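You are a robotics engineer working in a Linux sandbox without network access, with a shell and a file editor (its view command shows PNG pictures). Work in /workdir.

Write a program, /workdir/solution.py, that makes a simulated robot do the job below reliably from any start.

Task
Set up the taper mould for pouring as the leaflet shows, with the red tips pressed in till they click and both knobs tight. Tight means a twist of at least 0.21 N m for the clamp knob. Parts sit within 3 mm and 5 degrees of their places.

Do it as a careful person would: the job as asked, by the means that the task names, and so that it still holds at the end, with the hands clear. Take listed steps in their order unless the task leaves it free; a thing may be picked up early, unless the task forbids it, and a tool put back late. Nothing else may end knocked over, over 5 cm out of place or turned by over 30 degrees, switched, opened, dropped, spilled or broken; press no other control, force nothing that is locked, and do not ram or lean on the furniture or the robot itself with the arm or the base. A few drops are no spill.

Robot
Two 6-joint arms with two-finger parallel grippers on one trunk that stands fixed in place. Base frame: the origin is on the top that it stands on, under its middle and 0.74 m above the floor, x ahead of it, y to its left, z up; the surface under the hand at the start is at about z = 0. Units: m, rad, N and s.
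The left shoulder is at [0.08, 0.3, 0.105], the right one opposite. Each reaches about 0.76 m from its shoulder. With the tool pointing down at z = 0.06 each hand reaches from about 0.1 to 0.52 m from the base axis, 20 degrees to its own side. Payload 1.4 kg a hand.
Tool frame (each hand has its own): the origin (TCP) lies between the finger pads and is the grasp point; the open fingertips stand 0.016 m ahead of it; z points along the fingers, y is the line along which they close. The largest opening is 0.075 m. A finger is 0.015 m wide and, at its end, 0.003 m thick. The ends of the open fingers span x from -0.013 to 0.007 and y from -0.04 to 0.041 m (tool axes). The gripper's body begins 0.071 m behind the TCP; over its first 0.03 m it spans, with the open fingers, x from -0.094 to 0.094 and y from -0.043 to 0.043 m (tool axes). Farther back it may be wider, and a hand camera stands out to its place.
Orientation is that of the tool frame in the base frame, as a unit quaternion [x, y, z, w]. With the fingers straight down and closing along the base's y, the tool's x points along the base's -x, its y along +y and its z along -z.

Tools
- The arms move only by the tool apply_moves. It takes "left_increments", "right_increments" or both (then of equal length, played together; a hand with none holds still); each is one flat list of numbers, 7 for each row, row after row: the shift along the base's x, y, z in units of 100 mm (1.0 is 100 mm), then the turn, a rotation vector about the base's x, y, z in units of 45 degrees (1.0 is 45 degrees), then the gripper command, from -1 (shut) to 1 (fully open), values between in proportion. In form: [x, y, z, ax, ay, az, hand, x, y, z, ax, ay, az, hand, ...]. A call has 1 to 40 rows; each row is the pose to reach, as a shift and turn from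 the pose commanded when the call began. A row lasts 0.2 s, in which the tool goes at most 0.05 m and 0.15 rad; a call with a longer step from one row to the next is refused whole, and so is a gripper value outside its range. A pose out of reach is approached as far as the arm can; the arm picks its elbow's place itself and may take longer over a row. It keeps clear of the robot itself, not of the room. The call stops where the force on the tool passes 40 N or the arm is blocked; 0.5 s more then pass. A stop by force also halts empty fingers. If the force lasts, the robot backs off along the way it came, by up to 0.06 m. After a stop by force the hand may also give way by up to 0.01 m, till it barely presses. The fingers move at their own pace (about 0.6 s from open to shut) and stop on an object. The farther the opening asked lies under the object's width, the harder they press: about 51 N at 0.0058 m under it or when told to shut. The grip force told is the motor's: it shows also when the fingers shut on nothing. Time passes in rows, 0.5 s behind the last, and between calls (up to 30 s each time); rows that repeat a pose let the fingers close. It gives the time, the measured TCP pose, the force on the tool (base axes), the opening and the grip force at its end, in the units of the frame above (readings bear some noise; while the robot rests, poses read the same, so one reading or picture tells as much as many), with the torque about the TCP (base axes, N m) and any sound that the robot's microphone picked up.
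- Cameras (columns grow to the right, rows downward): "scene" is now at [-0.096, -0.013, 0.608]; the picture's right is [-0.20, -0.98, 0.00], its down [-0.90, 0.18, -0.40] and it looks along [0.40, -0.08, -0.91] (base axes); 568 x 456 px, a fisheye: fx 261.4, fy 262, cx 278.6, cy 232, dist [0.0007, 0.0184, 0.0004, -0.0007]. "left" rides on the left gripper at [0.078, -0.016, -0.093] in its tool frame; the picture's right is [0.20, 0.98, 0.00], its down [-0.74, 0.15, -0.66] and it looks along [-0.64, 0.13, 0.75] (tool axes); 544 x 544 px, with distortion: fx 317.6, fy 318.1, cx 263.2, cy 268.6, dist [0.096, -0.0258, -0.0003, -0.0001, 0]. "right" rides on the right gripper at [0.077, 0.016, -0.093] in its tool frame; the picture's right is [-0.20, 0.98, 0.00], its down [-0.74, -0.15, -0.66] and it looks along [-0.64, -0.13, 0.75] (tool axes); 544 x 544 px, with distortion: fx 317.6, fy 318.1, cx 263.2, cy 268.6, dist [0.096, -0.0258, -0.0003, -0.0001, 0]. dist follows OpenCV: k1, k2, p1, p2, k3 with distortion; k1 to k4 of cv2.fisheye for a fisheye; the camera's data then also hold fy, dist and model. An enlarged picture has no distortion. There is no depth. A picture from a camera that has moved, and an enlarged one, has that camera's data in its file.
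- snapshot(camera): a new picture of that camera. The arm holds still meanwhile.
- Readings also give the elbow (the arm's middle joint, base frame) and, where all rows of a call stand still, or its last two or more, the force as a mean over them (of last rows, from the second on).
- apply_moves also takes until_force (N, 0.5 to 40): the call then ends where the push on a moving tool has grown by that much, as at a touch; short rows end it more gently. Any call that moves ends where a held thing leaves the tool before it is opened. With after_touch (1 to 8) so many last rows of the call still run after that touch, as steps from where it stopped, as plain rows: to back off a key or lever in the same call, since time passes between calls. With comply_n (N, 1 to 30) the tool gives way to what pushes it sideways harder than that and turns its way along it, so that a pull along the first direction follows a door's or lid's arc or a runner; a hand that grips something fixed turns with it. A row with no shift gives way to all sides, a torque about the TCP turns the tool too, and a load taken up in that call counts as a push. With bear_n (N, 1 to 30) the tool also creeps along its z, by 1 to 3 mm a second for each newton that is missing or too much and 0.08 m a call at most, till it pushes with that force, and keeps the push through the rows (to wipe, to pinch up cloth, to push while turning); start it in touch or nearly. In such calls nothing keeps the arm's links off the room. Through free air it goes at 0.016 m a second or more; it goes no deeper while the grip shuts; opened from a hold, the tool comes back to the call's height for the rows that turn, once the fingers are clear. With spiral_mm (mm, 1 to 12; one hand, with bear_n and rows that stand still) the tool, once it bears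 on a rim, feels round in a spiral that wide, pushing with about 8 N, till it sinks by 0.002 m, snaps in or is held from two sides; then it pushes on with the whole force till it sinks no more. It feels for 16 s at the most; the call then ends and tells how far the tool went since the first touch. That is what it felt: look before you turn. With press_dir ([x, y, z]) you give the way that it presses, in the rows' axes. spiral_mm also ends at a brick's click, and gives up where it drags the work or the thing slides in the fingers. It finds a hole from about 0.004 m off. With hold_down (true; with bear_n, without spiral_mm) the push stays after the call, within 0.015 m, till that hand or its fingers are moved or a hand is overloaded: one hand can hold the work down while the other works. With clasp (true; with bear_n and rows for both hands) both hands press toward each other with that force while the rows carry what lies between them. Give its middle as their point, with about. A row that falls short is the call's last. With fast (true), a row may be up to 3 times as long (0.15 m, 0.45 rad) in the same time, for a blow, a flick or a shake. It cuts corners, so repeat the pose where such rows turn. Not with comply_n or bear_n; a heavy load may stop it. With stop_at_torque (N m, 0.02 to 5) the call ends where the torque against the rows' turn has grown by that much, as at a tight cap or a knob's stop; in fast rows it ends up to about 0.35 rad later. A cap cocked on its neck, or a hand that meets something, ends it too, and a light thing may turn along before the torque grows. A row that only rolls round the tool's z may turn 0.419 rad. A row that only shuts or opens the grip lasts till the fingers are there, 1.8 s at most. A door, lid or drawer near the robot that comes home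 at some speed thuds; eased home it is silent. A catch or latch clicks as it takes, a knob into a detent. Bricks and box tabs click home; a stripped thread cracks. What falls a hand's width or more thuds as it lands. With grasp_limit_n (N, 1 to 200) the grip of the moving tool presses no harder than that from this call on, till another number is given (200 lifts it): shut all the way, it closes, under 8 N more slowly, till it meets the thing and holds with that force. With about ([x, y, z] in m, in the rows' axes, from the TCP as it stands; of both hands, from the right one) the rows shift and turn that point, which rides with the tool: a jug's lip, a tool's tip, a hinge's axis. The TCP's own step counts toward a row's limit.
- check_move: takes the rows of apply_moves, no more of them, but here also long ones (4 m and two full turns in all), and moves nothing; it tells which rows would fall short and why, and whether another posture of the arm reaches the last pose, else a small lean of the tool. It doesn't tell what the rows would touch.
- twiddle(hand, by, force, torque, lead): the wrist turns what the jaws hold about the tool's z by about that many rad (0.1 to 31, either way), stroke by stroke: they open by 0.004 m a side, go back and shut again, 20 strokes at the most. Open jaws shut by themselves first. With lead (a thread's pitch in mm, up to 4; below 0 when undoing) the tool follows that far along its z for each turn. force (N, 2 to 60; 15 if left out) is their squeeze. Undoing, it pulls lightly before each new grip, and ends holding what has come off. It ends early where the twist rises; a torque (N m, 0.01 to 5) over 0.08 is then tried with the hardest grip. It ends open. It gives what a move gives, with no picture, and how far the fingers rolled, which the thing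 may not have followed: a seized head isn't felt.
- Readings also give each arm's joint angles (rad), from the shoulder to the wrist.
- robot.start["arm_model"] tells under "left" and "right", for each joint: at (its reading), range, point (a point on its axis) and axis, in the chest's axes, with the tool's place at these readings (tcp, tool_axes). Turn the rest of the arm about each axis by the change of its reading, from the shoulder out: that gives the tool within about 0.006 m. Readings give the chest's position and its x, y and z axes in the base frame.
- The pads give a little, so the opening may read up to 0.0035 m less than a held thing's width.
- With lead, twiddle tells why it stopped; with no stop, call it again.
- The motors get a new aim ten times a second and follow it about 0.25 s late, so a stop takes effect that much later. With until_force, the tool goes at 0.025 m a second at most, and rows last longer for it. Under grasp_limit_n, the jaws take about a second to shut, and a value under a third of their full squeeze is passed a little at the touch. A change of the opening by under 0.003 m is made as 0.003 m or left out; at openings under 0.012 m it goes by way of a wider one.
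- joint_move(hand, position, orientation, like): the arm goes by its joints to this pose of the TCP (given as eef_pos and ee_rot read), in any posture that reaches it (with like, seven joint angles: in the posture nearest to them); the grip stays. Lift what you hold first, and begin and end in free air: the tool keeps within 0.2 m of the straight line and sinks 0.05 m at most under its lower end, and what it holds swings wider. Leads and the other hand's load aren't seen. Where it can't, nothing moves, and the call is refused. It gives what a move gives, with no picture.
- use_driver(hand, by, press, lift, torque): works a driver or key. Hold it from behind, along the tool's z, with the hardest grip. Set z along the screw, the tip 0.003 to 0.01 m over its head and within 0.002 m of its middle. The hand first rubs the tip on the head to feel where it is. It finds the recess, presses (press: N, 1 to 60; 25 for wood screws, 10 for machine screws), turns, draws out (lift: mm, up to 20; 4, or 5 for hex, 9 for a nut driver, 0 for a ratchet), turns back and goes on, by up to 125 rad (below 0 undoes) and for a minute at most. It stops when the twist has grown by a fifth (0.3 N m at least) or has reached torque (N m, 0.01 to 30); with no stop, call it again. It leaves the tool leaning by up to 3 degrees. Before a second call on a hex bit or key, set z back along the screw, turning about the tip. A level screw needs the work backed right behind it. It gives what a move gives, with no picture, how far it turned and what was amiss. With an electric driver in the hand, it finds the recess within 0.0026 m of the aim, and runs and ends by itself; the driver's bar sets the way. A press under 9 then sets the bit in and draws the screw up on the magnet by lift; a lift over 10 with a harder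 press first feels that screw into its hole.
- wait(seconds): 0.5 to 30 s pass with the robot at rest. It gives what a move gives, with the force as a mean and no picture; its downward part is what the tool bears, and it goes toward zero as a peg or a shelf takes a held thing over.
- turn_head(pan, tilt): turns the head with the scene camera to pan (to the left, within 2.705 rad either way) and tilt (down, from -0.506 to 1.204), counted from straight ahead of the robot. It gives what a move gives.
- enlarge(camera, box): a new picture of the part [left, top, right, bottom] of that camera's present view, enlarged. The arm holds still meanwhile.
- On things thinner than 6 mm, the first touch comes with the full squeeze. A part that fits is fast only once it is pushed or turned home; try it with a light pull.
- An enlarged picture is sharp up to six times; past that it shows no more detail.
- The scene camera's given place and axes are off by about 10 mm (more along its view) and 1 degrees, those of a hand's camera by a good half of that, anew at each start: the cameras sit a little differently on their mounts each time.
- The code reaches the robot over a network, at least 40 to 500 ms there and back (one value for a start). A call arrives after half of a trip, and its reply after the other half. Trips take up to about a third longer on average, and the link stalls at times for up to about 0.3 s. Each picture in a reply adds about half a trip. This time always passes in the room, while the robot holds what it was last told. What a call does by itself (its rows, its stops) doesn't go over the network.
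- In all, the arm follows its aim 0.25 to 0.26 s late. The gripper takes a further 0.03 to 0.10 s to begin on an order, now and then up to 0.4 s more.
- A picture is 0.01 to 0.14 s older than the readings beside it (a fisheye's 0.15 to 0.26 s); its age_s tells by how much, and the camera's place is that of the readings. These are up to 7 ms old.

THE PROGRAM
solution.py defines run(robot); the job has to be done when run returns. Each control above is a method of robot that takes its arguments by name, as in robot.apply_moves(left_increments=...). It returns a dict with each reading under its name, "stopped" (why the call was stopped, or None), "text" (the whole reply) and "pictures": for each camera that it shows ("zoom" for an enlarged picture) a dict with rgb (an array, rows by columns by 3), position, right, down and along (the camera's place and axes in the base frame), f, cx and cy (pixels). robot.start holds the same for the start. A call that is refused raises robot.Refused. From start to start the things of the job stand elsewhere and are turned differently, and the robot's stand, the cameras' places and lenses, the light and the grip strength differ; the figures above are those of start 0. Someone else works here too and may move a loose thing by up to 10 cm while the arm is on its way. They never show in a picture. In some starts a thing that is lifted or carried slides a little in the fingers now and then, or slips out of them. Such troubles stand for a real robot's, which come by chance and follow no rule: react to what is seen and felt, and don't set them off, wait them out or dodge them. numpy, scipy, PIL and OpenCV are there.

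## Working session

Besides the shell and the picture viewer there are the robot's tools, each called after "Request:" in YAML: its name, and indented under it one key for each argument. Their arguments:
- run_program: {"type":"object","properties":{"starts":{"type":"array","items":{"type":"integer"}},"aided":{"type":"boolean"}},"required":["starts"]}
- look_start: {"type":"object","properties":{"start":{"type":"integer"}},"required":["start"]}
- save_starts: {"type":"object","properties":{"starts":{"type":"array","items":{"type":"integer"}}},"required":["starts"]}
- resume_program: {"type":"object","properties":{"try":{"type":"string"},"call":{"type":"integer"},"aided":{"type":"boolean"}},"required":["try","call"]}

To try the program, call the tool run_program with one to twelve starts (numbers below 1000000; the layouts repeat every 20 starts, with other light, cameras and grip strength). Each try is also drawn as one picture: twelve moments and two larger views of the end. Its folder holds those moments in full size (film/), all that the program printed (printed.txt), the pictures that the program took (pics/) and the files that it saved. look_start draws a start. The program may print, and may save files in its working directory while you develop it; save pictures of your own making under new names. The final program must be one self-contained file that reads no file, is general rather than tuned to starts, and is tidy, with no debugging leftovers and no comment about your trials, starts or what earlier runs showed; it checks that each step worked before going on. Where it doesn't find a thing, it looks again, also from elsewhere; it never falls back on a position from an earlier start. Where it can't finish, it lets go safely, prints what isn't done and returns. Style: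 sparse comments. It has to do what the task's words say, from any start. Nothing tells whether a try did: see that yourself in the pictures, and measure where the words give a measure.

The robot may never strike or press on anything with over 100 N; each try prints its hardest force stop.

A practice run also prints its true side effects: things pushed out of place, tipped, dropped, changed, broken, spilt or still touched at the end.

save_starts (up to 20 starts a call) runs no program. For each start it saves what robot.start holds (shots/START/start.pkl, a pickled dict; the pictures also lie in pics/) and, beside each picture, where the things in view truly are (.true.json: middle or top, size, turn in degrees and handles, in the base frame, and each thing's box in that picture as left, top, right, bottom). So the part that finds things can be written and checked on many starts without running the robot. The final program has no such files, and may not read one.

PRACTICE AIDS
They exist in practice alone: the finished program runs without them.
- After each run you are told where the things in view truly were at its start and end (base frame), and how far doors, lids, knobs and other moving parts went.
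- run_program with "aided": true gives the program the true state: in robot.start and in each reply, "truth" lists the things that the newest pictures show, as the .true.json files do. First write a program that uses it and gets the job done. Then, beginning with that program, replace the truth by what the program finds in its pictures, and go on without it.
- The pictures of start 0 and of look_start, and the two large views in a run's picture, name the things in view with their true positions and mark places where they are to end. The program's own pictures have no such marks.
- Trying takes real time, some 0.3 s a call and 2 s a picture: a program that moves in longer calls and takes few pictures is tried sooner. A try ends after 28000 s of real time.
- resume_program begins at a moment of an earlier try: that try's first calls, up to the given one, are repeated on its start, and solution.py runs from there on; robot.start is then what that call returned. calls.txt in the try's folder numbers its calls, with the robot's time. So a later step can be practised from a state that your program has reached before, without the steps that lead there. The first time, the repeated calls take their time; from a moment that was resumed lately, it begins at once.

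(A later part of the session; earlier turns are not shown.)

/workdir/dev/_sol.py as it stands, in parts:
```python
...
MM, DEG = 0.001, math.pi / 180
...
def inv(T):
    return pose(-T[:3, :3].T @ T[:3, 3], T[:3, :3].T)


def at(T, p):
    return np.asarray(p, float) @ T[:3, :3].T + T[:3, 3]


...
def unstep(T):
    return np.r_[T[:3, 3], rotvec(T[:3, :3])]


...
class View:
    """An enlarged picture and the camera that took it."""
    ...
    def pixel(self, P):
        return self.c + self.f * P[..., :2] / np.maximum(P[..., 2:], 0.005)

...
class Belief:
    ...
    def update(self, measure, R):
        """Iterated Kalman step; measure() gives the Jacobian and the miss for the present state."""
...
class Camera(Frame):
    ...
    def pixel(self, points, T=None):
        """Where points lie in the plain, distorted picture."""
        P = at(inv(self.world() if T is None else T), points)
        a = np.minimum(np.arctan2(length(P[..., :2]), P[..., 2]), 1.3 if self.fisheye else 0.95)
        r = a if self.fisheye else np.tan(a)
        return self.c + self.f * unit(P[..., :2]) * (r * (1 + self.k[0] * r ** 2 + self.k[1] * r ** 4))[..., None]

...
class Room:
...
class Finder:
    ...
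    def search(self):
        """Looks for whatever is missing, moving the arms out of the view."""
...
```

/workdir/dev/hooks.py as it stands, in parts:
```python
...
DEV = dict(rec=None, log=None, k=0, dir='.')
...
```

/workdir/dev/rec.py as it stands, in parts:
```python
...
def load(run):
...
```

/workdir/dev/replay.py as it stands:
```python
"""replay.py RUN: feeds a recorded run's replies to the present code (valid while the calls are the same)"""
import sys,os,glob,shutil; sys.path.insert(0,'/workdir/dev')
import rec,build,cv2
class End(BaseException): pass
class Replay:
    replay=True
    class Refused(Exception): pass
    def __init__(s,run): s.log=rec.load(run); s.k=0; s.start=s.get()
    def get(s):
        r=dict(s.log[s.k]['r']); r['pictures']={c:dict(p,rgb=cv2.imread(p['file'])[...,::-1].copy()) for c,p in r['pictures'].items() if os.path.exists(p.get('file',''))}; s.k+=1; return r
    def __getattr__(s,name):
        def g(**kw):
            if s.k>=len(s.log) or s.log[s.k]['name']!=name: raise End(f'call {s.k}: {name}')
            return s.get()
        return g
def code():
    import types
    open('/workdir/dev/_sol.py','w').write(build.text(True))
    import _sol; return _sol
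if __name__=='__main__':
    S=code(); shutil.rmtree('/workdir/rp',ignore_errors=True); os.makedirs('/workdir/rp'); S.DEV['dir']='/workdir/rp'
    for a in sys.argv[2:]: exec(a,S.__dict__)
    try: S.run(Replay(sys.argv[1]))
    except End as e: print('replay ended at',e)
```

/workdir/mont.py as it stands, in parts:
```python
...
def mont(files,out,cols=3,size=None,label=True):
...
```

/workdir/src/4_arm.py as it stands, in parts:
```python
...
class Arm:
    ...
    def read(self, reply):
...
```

Request:
run_program:
  starts: [14,7]
  aided: true

```text
start 14: the program ran to its end; ended at 250 s after 179 calls; force stops 0; side effects: none; picture: runs/018_start14/film.png
truly, at the start (base frame, m): mould base middle [0.318, 0.047, 0.068], turned -84.0 degrees; mould tube middle [0.392, 0.48, 0.06], turned -90.0 degrees; wick pin middle [0.362, -0.198, 0.085], turned -88.0 degrees; mould tube middle [0.392, 0.432, 0.06], turned -90.0 degrees; wick pin middle [0.363, -0.243, 0.085], turned -88.0 degrees; mould tube middle [0.392, 0.384, 0.06], turned -90.0 degrees; wick pin middle [0.364, -0.288, 0.085], turned -88.0 degrees; mould tube middle [0.392, 0.336, 0.06], turned -90.0 degrees; wick pin middle [0.366, -0.332, 0.085], turned -88.0 degrees; mould tube middle [0.391, 0.288, 0.06], turned -90.0 degrees; wick pin middle [0.367, -0.377, 0.085], turned -88.0 degrees; tube brace middle [0.483, -0.175, 0.017], turned -94.0 degrees; pouring trough middle [0.491, 0.226, 0.014], turned -89.0 degrees; wick bridge middle [0.408, 0.052, 0.006], turned -90.0 degrees; mould tip middle [0.293, 0.309, 0.012], turned 172.0 degrees; mould tip middle [0.201, 0.367, 0.012], turned 1.0 degrees
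truly, at the end (base frame, m): mould base middle [0.318, 0.047, 0.068], turned -84.0 degrees; mould tube middle [0.392, 0.48, 0.06], turned -90.0 degrees; wick pin middle [0.362, -0.198, 0.085], turned -88.0 degrees; mould tube middle [0.392, 0.432, 0.06], turned -90.0 degrees; wick pin middle [0.363, -0.243, 0.085], turned -88.0 degrees; mould tube middle [0.392, 0.384, 0.06], turned -90.0 degrees; wick pin middle [0.364, -0.288, 0.085], turned -88.0 degrees; mould tube middle [0.392, 0.336, 0.06], turned -90.0 degrees; wick pin middle [0.366, -0.332, 0.085], turned -88.0 degrees; mould tube middle [0.391, 0.288, 0.06], turned -90.0 degrees; wick pin middle [0.367, -0.377, 0.085], turned -88.0 degrees; tube brace middle [0.483, -0.175, 0.017], turned -94.0 degrees; pouring trough middle [0.491, 0.226, 0.014], turned -89.0 degrees; wick bridge middle [0.408, 0.052, 0.006], turned -90.0 degrees; mould tip middle [0.321, 0.009, 0.022], turned 74.0 degrees; mould tip middle [0.314, 0.087, 0.02], turned -174.0 degrees
Not done: the brace is out of reach

start 7: the program ran to its end; ended at 338 s after 192 calls; force stops 0; side effects: none; picture: runs/018_start7/film.png
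truly, at the start (base frame, m): mould base middle [0.263, 0.041, 0.068], turned -93.0 degrees; mould tube middle [0.377, 0.32, 0.06], turned -93.0 degrees; wick pin middle [0.399, -0.257, 0.085], turned -104.0 degrees; mould tube middle [0.375, 0.272, 0.06], turned -93.0 degrees; wick pin middle [0.388, -0.3, 0.085], turned -104.0 degrees; mould tube middle [0.373, 0.224, 0.06], turned -93.0 degrees; wick pin middle [0.377, -0.344, 0.085], turned -104.0 degrees; mould tube middle [0.371, 0.177, 0.06], turned -93.0 degrees; mould tube middle [0.368, 0.129, 0.06], turned -93.0 degrees; wick pin middle [0.355, -0.431, 0.085], turned -104.0 degrees; tube brace middle [0.479, -0.196, 0.017], turned -91.0 degrees; pouring trough middle [0.47, 0.158, 0.014], turned -90.0 degrees; wick bridge middle [0.387, -0.045, 0.006], turned -84.0 degrees; mould tip middle [0.266, 0.329, 0.012], turned -59.0 degrees; mould tip middle [0.117, 0.122, 0.012], turned -25.0 degrees; mould tip middle [0.521, 0.368, 0.012], turned 7.0 degrees
truly, at the end (base frame, m): mould base middle [0.263, 0.041, 0.068], turned -93.0 degrees; mould tube middle [0.377, 0.32, 0.06], turned -93.0 degrees; wick pin middle [0.399, -0.257, 0.085], turned -104.0 degrees; mould tube middle [0.375, 0.272, 0.06], turned -93.0 degrees; wick pin middle [0.388, -0.3, 0.085], turned -104.0 degrees; mould tube middle [0.373, 0.224, 0.06], turned -93.0 degrees; wick pin middle [0.377, -0.344, 0.085], turned -104.0 degrees; mould tube middle [0.371, 0.177, 0.06], turned -93.0 degrees; wick pin middle [0.366, -0.387, 0.085], turned -104.0 degrees; mould tube middle [0.368, 0.129, 0.06], turned -93.0 degrees; wick pin middle [0.355, -0.431, 0.085], turned -104.0 degrees; tube brace middle [0.479, -0.196, 0.017], turned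 -91.0 degrees; pouring trough middle [0.47, 0.158, 0.014], turned -90.0 degrees; wick bridge middle [0.387, -0.045, 0.006], turned -84.0 degrees; mould tip middle [0.264, 0.083, 0.023], turned -165.0 degrees; mould tip middle [0.261, 0.002, 0.022], turned -55.0 degrees
Not done: the brace is out of reach
```

```bash
cd /workdir; awk '/PLAN/{p=1} p' runs/018_start14/notes.txt | grep -v 'see#\|travel\|   push' | cut -c1-170 | head -120
```

```text
[25 10s] ==== PLAN tip left cost 6.7 lean 0 0.08
[37 51s] calibrated left [-1.16 -0.23  0.27  1.   -1.23  0.09] [  83.67  -11.6  -103.68]
[37 51s]     base [315.2  48.1  69.1] yaw 96.0 tilt 0.1 sd [1.8 2.2 0.1] true [318.  47.  68.] -84.0 0
[39 58s]     tip [379.7 541.9  12. ] yaw 0.0 tilt 0.0 sd [1.8 2.3 0.1]
[41 60s] at grip [ 0.98 -1.18 -0.28]
[42 62s] shut 28.5 9.3
[44 64s] in hand [0.96 0.12 1.5 ] [-0.06  1.14  0.05]
[49 72s] hover [ 0.79 -0.74 14.24] [-0.1  -0.29 -0.17] F [1.2, -0.6, 0.6] gap 29.2 
[50 74s] down [0.31 0.08 6.39] [ 0.17 -0.05 -0.21] F [0.8, -2.5, 5.8] gap 30.0 
[56 82s] pushed True [ 1.24 -0.6   0.55] [-0.37 -0.54 -0.15] F [0.2, -0.2, 0.5] gap 29.6 
[59 86s] released [ 0.96 -0.86  0.54] [-0.09  0.05 -0.15] F [0.7, -0.1, -0.6] gap 38.9 
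[59 86s] ==== PLAN tip left cost 6.0 lean 30 0.04
[61 90s]     tip [317.7 504.6  12. ] yaw -0.0 tilt 0.0 sd [1.5 1.8 0.1] true [328. 504.  12.] -122.0 0
[63 93s] at grip [-0.62 -1.71  0.15]
[64 95s] shut 28.099999999999998 9.1
[66 96s] in hand [ 1.54 -0.13 -0.46] [-0.03  0.69 -0.17]
[71 102s] hover [-0.45 -0.98 14.95] [-0.26  0.11  0.06] F [0.1, -0.5, 2.3] gap 29.6  true [0.312, 0.089, 0.036] [0.023, 0.048] 2
[72 105s] down [1.33 0.26 5.24] [-0.21 -0.27  0.07] F [-1.4, 0.3, 4.2] gap 29.6  true [0.314, 0.088, 0.026] [0.014, 0.039] 1
[78 113s] pushed False [ 2.62 -1.67  0.73] [-0.52 -0.01 -0.21] F [-1.0, 1.4, -0.3] gap 29.6  true [0.314, 0.087, 0.022] [0.009, 0.034] 2
[81 116s] released [ 2.13 -0.05  0.13] [-1.03  0.23 -0.19] F [-0.1, 0.3, -1.3] gap 39.6  true [0.314, 0.087, 0.022] [0.009, 0.034] 2
[89 126s] pressed True [ 2.07 -0.83 -1.13] [-1.46 -0.27 -0.23] F [-2.0, 0.5, -2.9] gap 24.8  true [0.314, 0.087, 0.02] [0.008, 0.033] 2
[89 126s] ==== PLAN tip left cost 5.4 lean 15 0.0
[91 132s]     tip [191.8 366.7  12. ] yaw 0.0 tilt 0.0 sd [0.6 1.  0.1]
[93 134s] at grip [0.44 0.7  0.73]
[94 136s] shut 29.2 8.9
[96 137s] in hand [1.66 0.05 0.82] [-0.08  2.46 -0.14]
[101 144s] hover [ 1.31 -0.49 16.71] [ 0.11 -0.43 -0.28] F [0.5, -0.3, -0.3] gap 30.7 
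[102 147s] down [-0.09  0.7   5.47] [ 0.08 -0.12 -0.1 ] F [-0.2, 0.5, 5.3] gap 30.7 
[108 155s] pushed True [0.33 0.43 0.13] [-0.48 -0.34 -0.1 ] F [-0.2, -0.4, -0.7] gap 30.3 
[111 158s] released [0.02 0.12 1.  ] [-0.32 -0.57 -0.09] F [-0.9, 0.6, -1.4] gap 39.2 
[111 158s] ==== PLAN tip left cost 5.5 lean 30 -0.04
[113 163s]     tip [284.8 309.   12. ] yaw -0.0 tilt 0.0 sd [0.4 1.6 0.1] true [293. 309.  12.] 172.0 0
[115 165s] at grip [2.1  0.27 0.78]
[116 168s] shut 28.9 9.3
[118 169s] in hand [3.75 0.06 1.28] [-0.04  1.76  0.13]
[123 175s] hover [-2.07 -0.03 13.48] [-0.09 -0.08  0.03] F [-0.5, -0.1, 0.3] gap 29.6  true [0.322, 0.011, 0.034] [0.021, 0.046] 1
[124 178s] down [0.65 1.11 5.8 ] [ 0.23 -0.34  0.01] F [0.0, 1.5, 4.7] gap 30.3  true [0.323, 0.008, 0.026] [0.014, 0.039] 1
[130 186s] pushed False [1.45 0.17 3.82] [ 0.17 -0.28 -0.07] F [-1.9, 1.5, -1.0] gap 30.0  true [0.322, 0.007, 0.024] [0.012, 0.037] 1
[133 190s] released [-0.02  1.    3.62] [-0.41 -0.36 -0.05] F [0.3, -1.9, -1.4] gap 38.9  true [0.322, 0.007, 0.024] [0.012, 0.037] 1
[145 206s] pressed False [0.16 0.42 2.15] [-0.11 -0.76 -0.08] F [-0.6, 0.0, -1.7] gap 25.2  true [0.321, 0.009, 0.022] [0.007, 0.037] 8
[145 206s] ==== PLAN tip left cost 5.5 lean 30 -0.08
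[147 210s]     tip [178.2  49.4  12. ] yaw -0.0 tilt 0.0 sd [1.7 0.9 0.1]
[149 212s] at grip [ 1.27 -0.37  0.55]
[150 214s] shut 28.099999999999998 12.8
[152 215s] in hand [ 2.68 -0.16  2.2 ] [-0.08  2.15  0.35]
[157 220s] hover [-1.41  0.11 13.28] [ 0.18  0.53 -0.13] F [-2.9, 2.7, -0.5] gap 30.3 
[158 222s] down [ 0.93 -0.09  5.11] [-0.11 -0.1   0.15] F [-0.3, 0.7, 4.2] gap 30.3 
[164 230s] pushed False [ 1.33 -0.5   3.95] [-0.1   0.03  0.04] F [0.7, -0.2, -0.8] gap 30.0 
[167 233s] released [0.82 0.86 4.04] [-0.05  0.36  0.05] F [0.0, 0.4, -1.4] gap 38.9 
[179 250s] pressed False [0.68 0.19 1.92] [ 0.13 -0.43  0.  ] F [0.3, 0.1, -0.8] gap 24.1 
[179 250s] ==== PLAN brace left cost inf lean 15 0.0
```

```bash
cd /workdir; R=runs/018_start14; awk '$1>="[133" && $1<="[145"' $R/notes.txt | grep 'push\|see#' | cut -c1-130 | head -12; grep -A9 'released' runs/018_start7/notes.txt | grep 'pressed\|released\|push 3' | cut -c1-170; grep 'pushed\|calibrated' runs/018_start7/notes.txt | cut -c1-170; python3 - <<'EOF'
import sys,re; sys.path.insert(0,'/workdir'); from mont import mont
fs=[]
for R in ('runs/018_start14','runs/018_start7'):
    L=open(R+'/notes.txt').read().splitlines()
    for i,l in enumerate(L):
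        if 'pressed False' in l:
            s=[int(re.search(r'see#(\d+)',x).group(1)) for x in L[:i] if 'see#' in x]
            r=max(j for j in range(i) if 'released' in L[j]); n=[int(re.search(r'see#(\d+)',x).group(1)) for x in L[r:i] if 'see#' in x]
            fs+=[f'{R}/see{n[0]:04d}.jpg',f'{R}/see{n[-1]:04d}.jpg']
mont(fs[:8],'pics/m.png',4,450)
EOF
```

```text
[14 10s]   see#2 scene pin block n=305 shown=1.00 share=0.98 chi=3 [ 2.2  3.4 -0.8] [0.2 0.  2.1]
[133 190s]   see#57 left tip n=43 shown=0.74 share=0.85 chi=4 [-1.7  1.  -0.2] [-0.6 -0.1  0. ]
[135 191s]   see#58 left tip n=43 shown=0.74 share=0.54 chi=13 [ 1.1 -0.8  0.5] [ 0.  -0.1 -0.1]
[137 195s]    push 12 [1.2, -0.2, 10.6] 
[138 197s]    push 20 [1.1, 0.0, 17.9] 
[139 199s]    push 27 [1.3, -1.7, 22.8] 
[140 201s]    push 33 [1.1, -1.4, 31.6] 
[141 202s]    push 35 [1.5, -1.6, 33.3] 
[145 206s]   see#59 left tip n=41 shown=0.71 share=0.58 chi=2 [-0.5 -0.5 -2. ] [ 0.3 -0.3  0. ]
[59 105s] released [-0.22  0.56  3.85] [ 0.66  0.29 -0.69] F [0.5, 0.5, -1.5] gap 39.0 
[68 120s] pressed True [-0.54  0.84  1.8 ] [ 0.63 -0.74 -0.68] F [-0.2, -0.9, -1.4] gap 23.9 
[90 159s] released [0.18 0.3  3.75] [-0.71 -0.62  0.39] F [-0.6, -0.5, -0.9] gap 39.3  true [0.265, 0.081, 0.024] [0.012, 0.036] 1
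[97 174s]    push 33 [0.6, -3.6, 31.9] 
[98 176s]    push 35 [0.1, -0.8, 33.8] 
[102 180s] pressed False [0.76 0.23 1.87] [-0.03 -1.25  0.36] F [-0.4, -1.3, -1.2] gap 24.3  true [0.264, 0.083, 0.023] [0.008, 0.038] 12
[124 223s] released [-0.64 -0.19  1.37] [-0.37 -0.12  0.49] F [0.2, -0.9, -0.5] gap 38.8 
[146 258s] released [ 0.62 -0.24  4.07] [-0.61  0.18  0.09] F [0.2, -0.3, -1.6] gap 39.1  true [0.261, 0.001, 0.024] [0.011, 0.036] 2
[153 273s]    push 33 [0.8, -2.0, 31.6] 
[154 275s]    push 35 [0.5, -2.2, 34.1] 
[158 280s] pressed False [ 0.1  -0.26  2.98] [-1.98  0.56  0.07] F [-0.9, -0.5, -1.1] gap 24.1  true [0.261, 0.002, 0.022] [0.007, 0.036] 7
[180 315s] released [-1.36  2.25  6.42] [-0.17  0.38  0.06] F [0.1, -0.1, -0.8] gap 38.8 
[187 330s]    push 33 [1.1, -1.9, 30.8] 
[188 332s]    push 35 [0.4, -1.6, 33.9] 
[192 337s] pressed False [-1.34  1.87  4.29] [-0.69  0.41  0.01] F [0.6, 0.5, -1.3] gap 24.9 
[37 65s] calibrated left [-1.45  0.01  0.45  3.42  1.57  1.46] [ 79.22 -19.23 -94.6 ]
[56 101s] pushed False [0.42 0.25 3.55] [-0.05  0.33 -0.68] F [0.4, -0.2, 1.0] gap 30.0 
[87 156s] pushed False [1.09 0.63 3.34] [-0.51 -0.49  0.38] F [1.6, -0.2, 0.9] gap 30.4  true [0.265, 0.081, 0.024] [0.012, 0.036] 1
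[121 220s] pushed True [-0.62 -0.07  0.55] [-0.38 -0.07  0.49] F [0.2, -1.8, 0.0] gap 29.6 
[143 255s] pushed False [ 0.02 -1.94  4.04] [-0.39  0.19  0.06] F [0.1, 0.1, 1.0] gap 30.0  true [0.261, 0.001, 0.024] [0.011, 0.036] 2
[177 311s] pushed False [-2.2   1.46  7.27] [0.06 0.22 0.05] F [-0.4, 1.0, -1.5] gap 29.8 
```

View /workdir/pics/m.png

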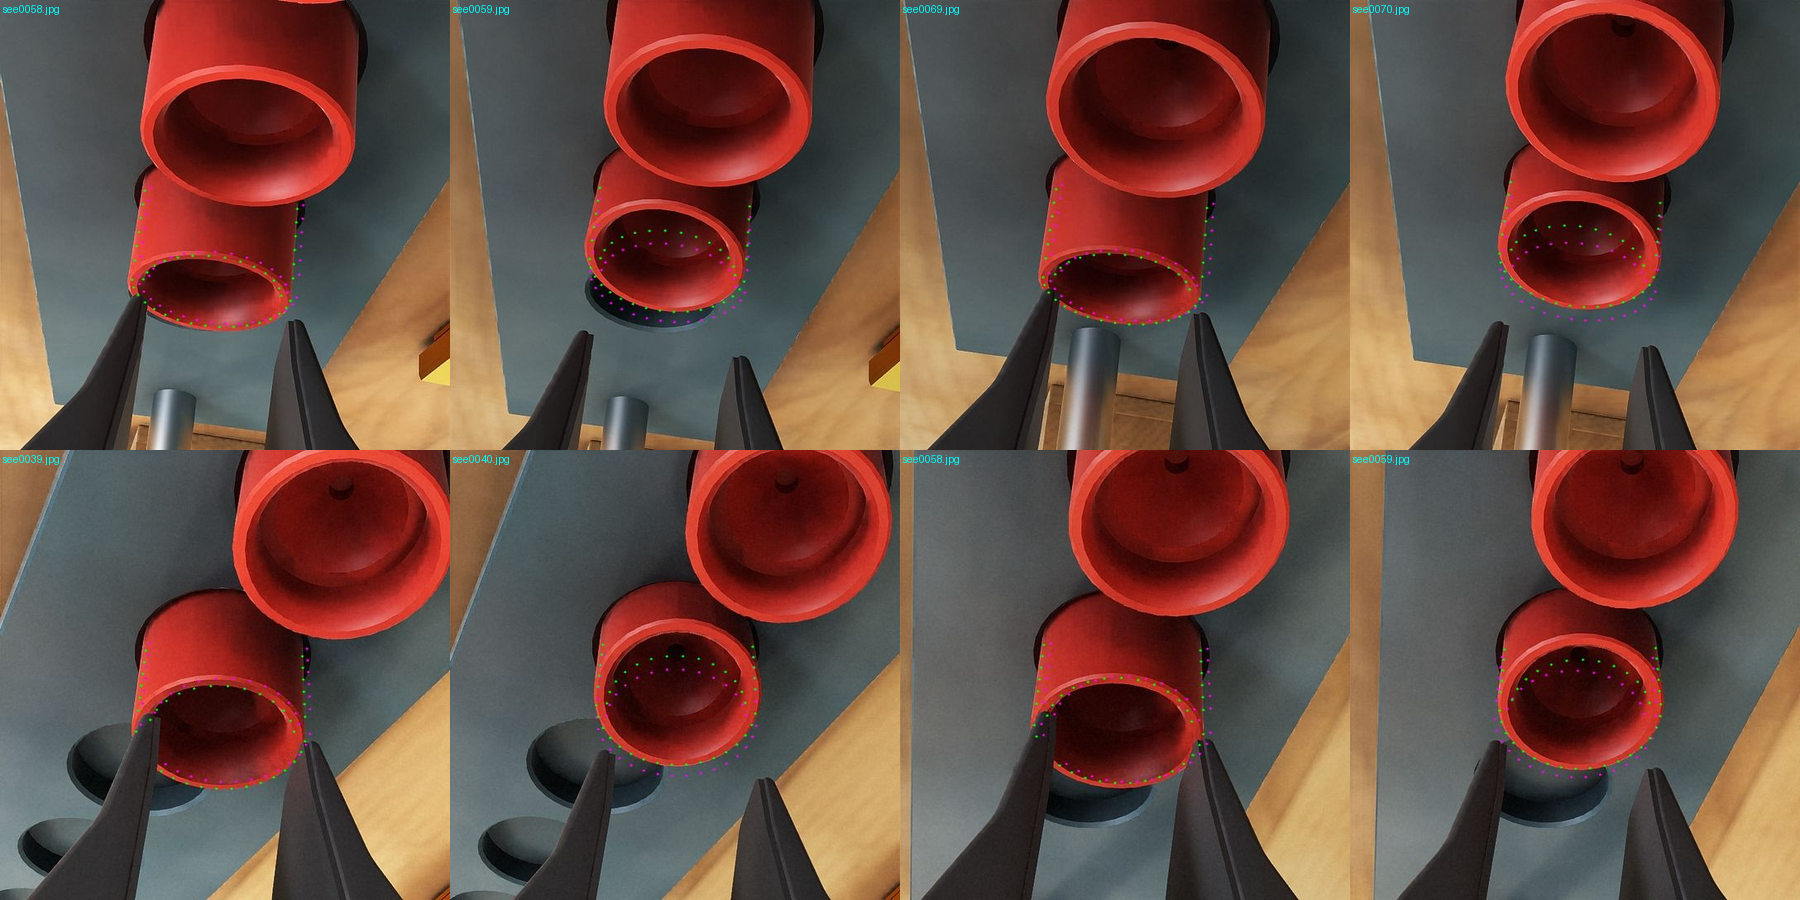

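```bash
cd /workdir/dev; cat > t_f.py <<'EOF'
from replay import *
import pickle
S=code(); globals().update({k:v for k,v in S.__dict__.items() if not k.startswith('__')}); DEV['dir']='/workdir/rp'
def und(p,f=420,n=(760,520),c=(380,110)):
    K=np.array([[p['f'],0,p['cx']],[0,p['fy'],p['cy']],[0,0,1]]); N=np.array([[f,0,c[0]],[0,f,c[1]],[0,0,1.]])
    m=cv2.initUndistortRectifyMap(K,np.array(p['dist']),None,N,n,cv2.CV_32FC1)
    return dict(rgb=cv2.remap(np.asarray(p['rgb']),*m,cv2.INTER_CUBIC),f=f,cx=c[0],cy=c[1])
if __name__=='__main__':
  ims=[]
  for k in range(20):
    class R: pass
    r=R(); r.start=pickle.load(open(f'/workdir/shots/{k}/start.pkl','rb')); room=Room(r)
    if k<6: print(k,[ (unstep(a.camera.T)*[1e3,1e3,1e3,57.3,57.3,57.3]).round(1) for a in room.arms])
    if k in (14,7,3):
      for a in room.arms:
        p=und(r.start['pictures'][a.hand]); im=np.clip(p['rgb'][...,::-1].astype(float)**.6*11,0,255).astype('u1').copy(); v=View(p,a.camera)
        for s in (-1,1):
            P=np.array([(12,0,-45),(0,0,16),(-18,0,0),(-40,0,-18),(-60,0,-32)])*MM+[0,s*a.gap/2,0]
            cv2.polylines(im,[v.pixel(at(inv(a.camera.T),P)).astype(np.int32)],False,(0,255,0),1)
        ims.append(im[:430,40:720])
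  cv2.imwrite('/workdir/pics/m.png',np.vstack([np.hstack(ims[k:k+2]) for k in (0,2,4)]))
EOF
python3 t_f.py
```

```text
0 [array([ 76.9, -17.7, -93.3, -34.4, -28. ,  74.7]), array([ 77.1,  16.2, -93.7, -29.5, -36.2,  96.9])]
1 [array([ 78.9, -16.2, -93.3, -34.4, -28. ,  74.7]), array([ 77.5,  15.8, -93.6, -29.5, -36.4,  96.8])]
2 [array([ 79.3, -16.2, -93.2, -34.2, -28.1,  74.9]), array([ 77.4,  15.8, -93.5, -29.5, -36.4,  96.9])]
3 [array([ 77. , -14.4, -93.3, -34.3, -27.9,  74.7]), array([ 77.6,  16. , -93.8, -29.5, -36.2,  96.8])]
4 [array([ 78.8, -15.1, -93.3, -34.4, -28.2,  74.7]), array([ 77.7,  15.8, -93.6, -29.6, -36.3,  96.8])]
5 [array([ 77. , -15.4, -93.4, -34.2, -28. ,  74.7]), array([ 77.4,  16.1, -93.6, -29.4, -36.1,  96.8])]
```

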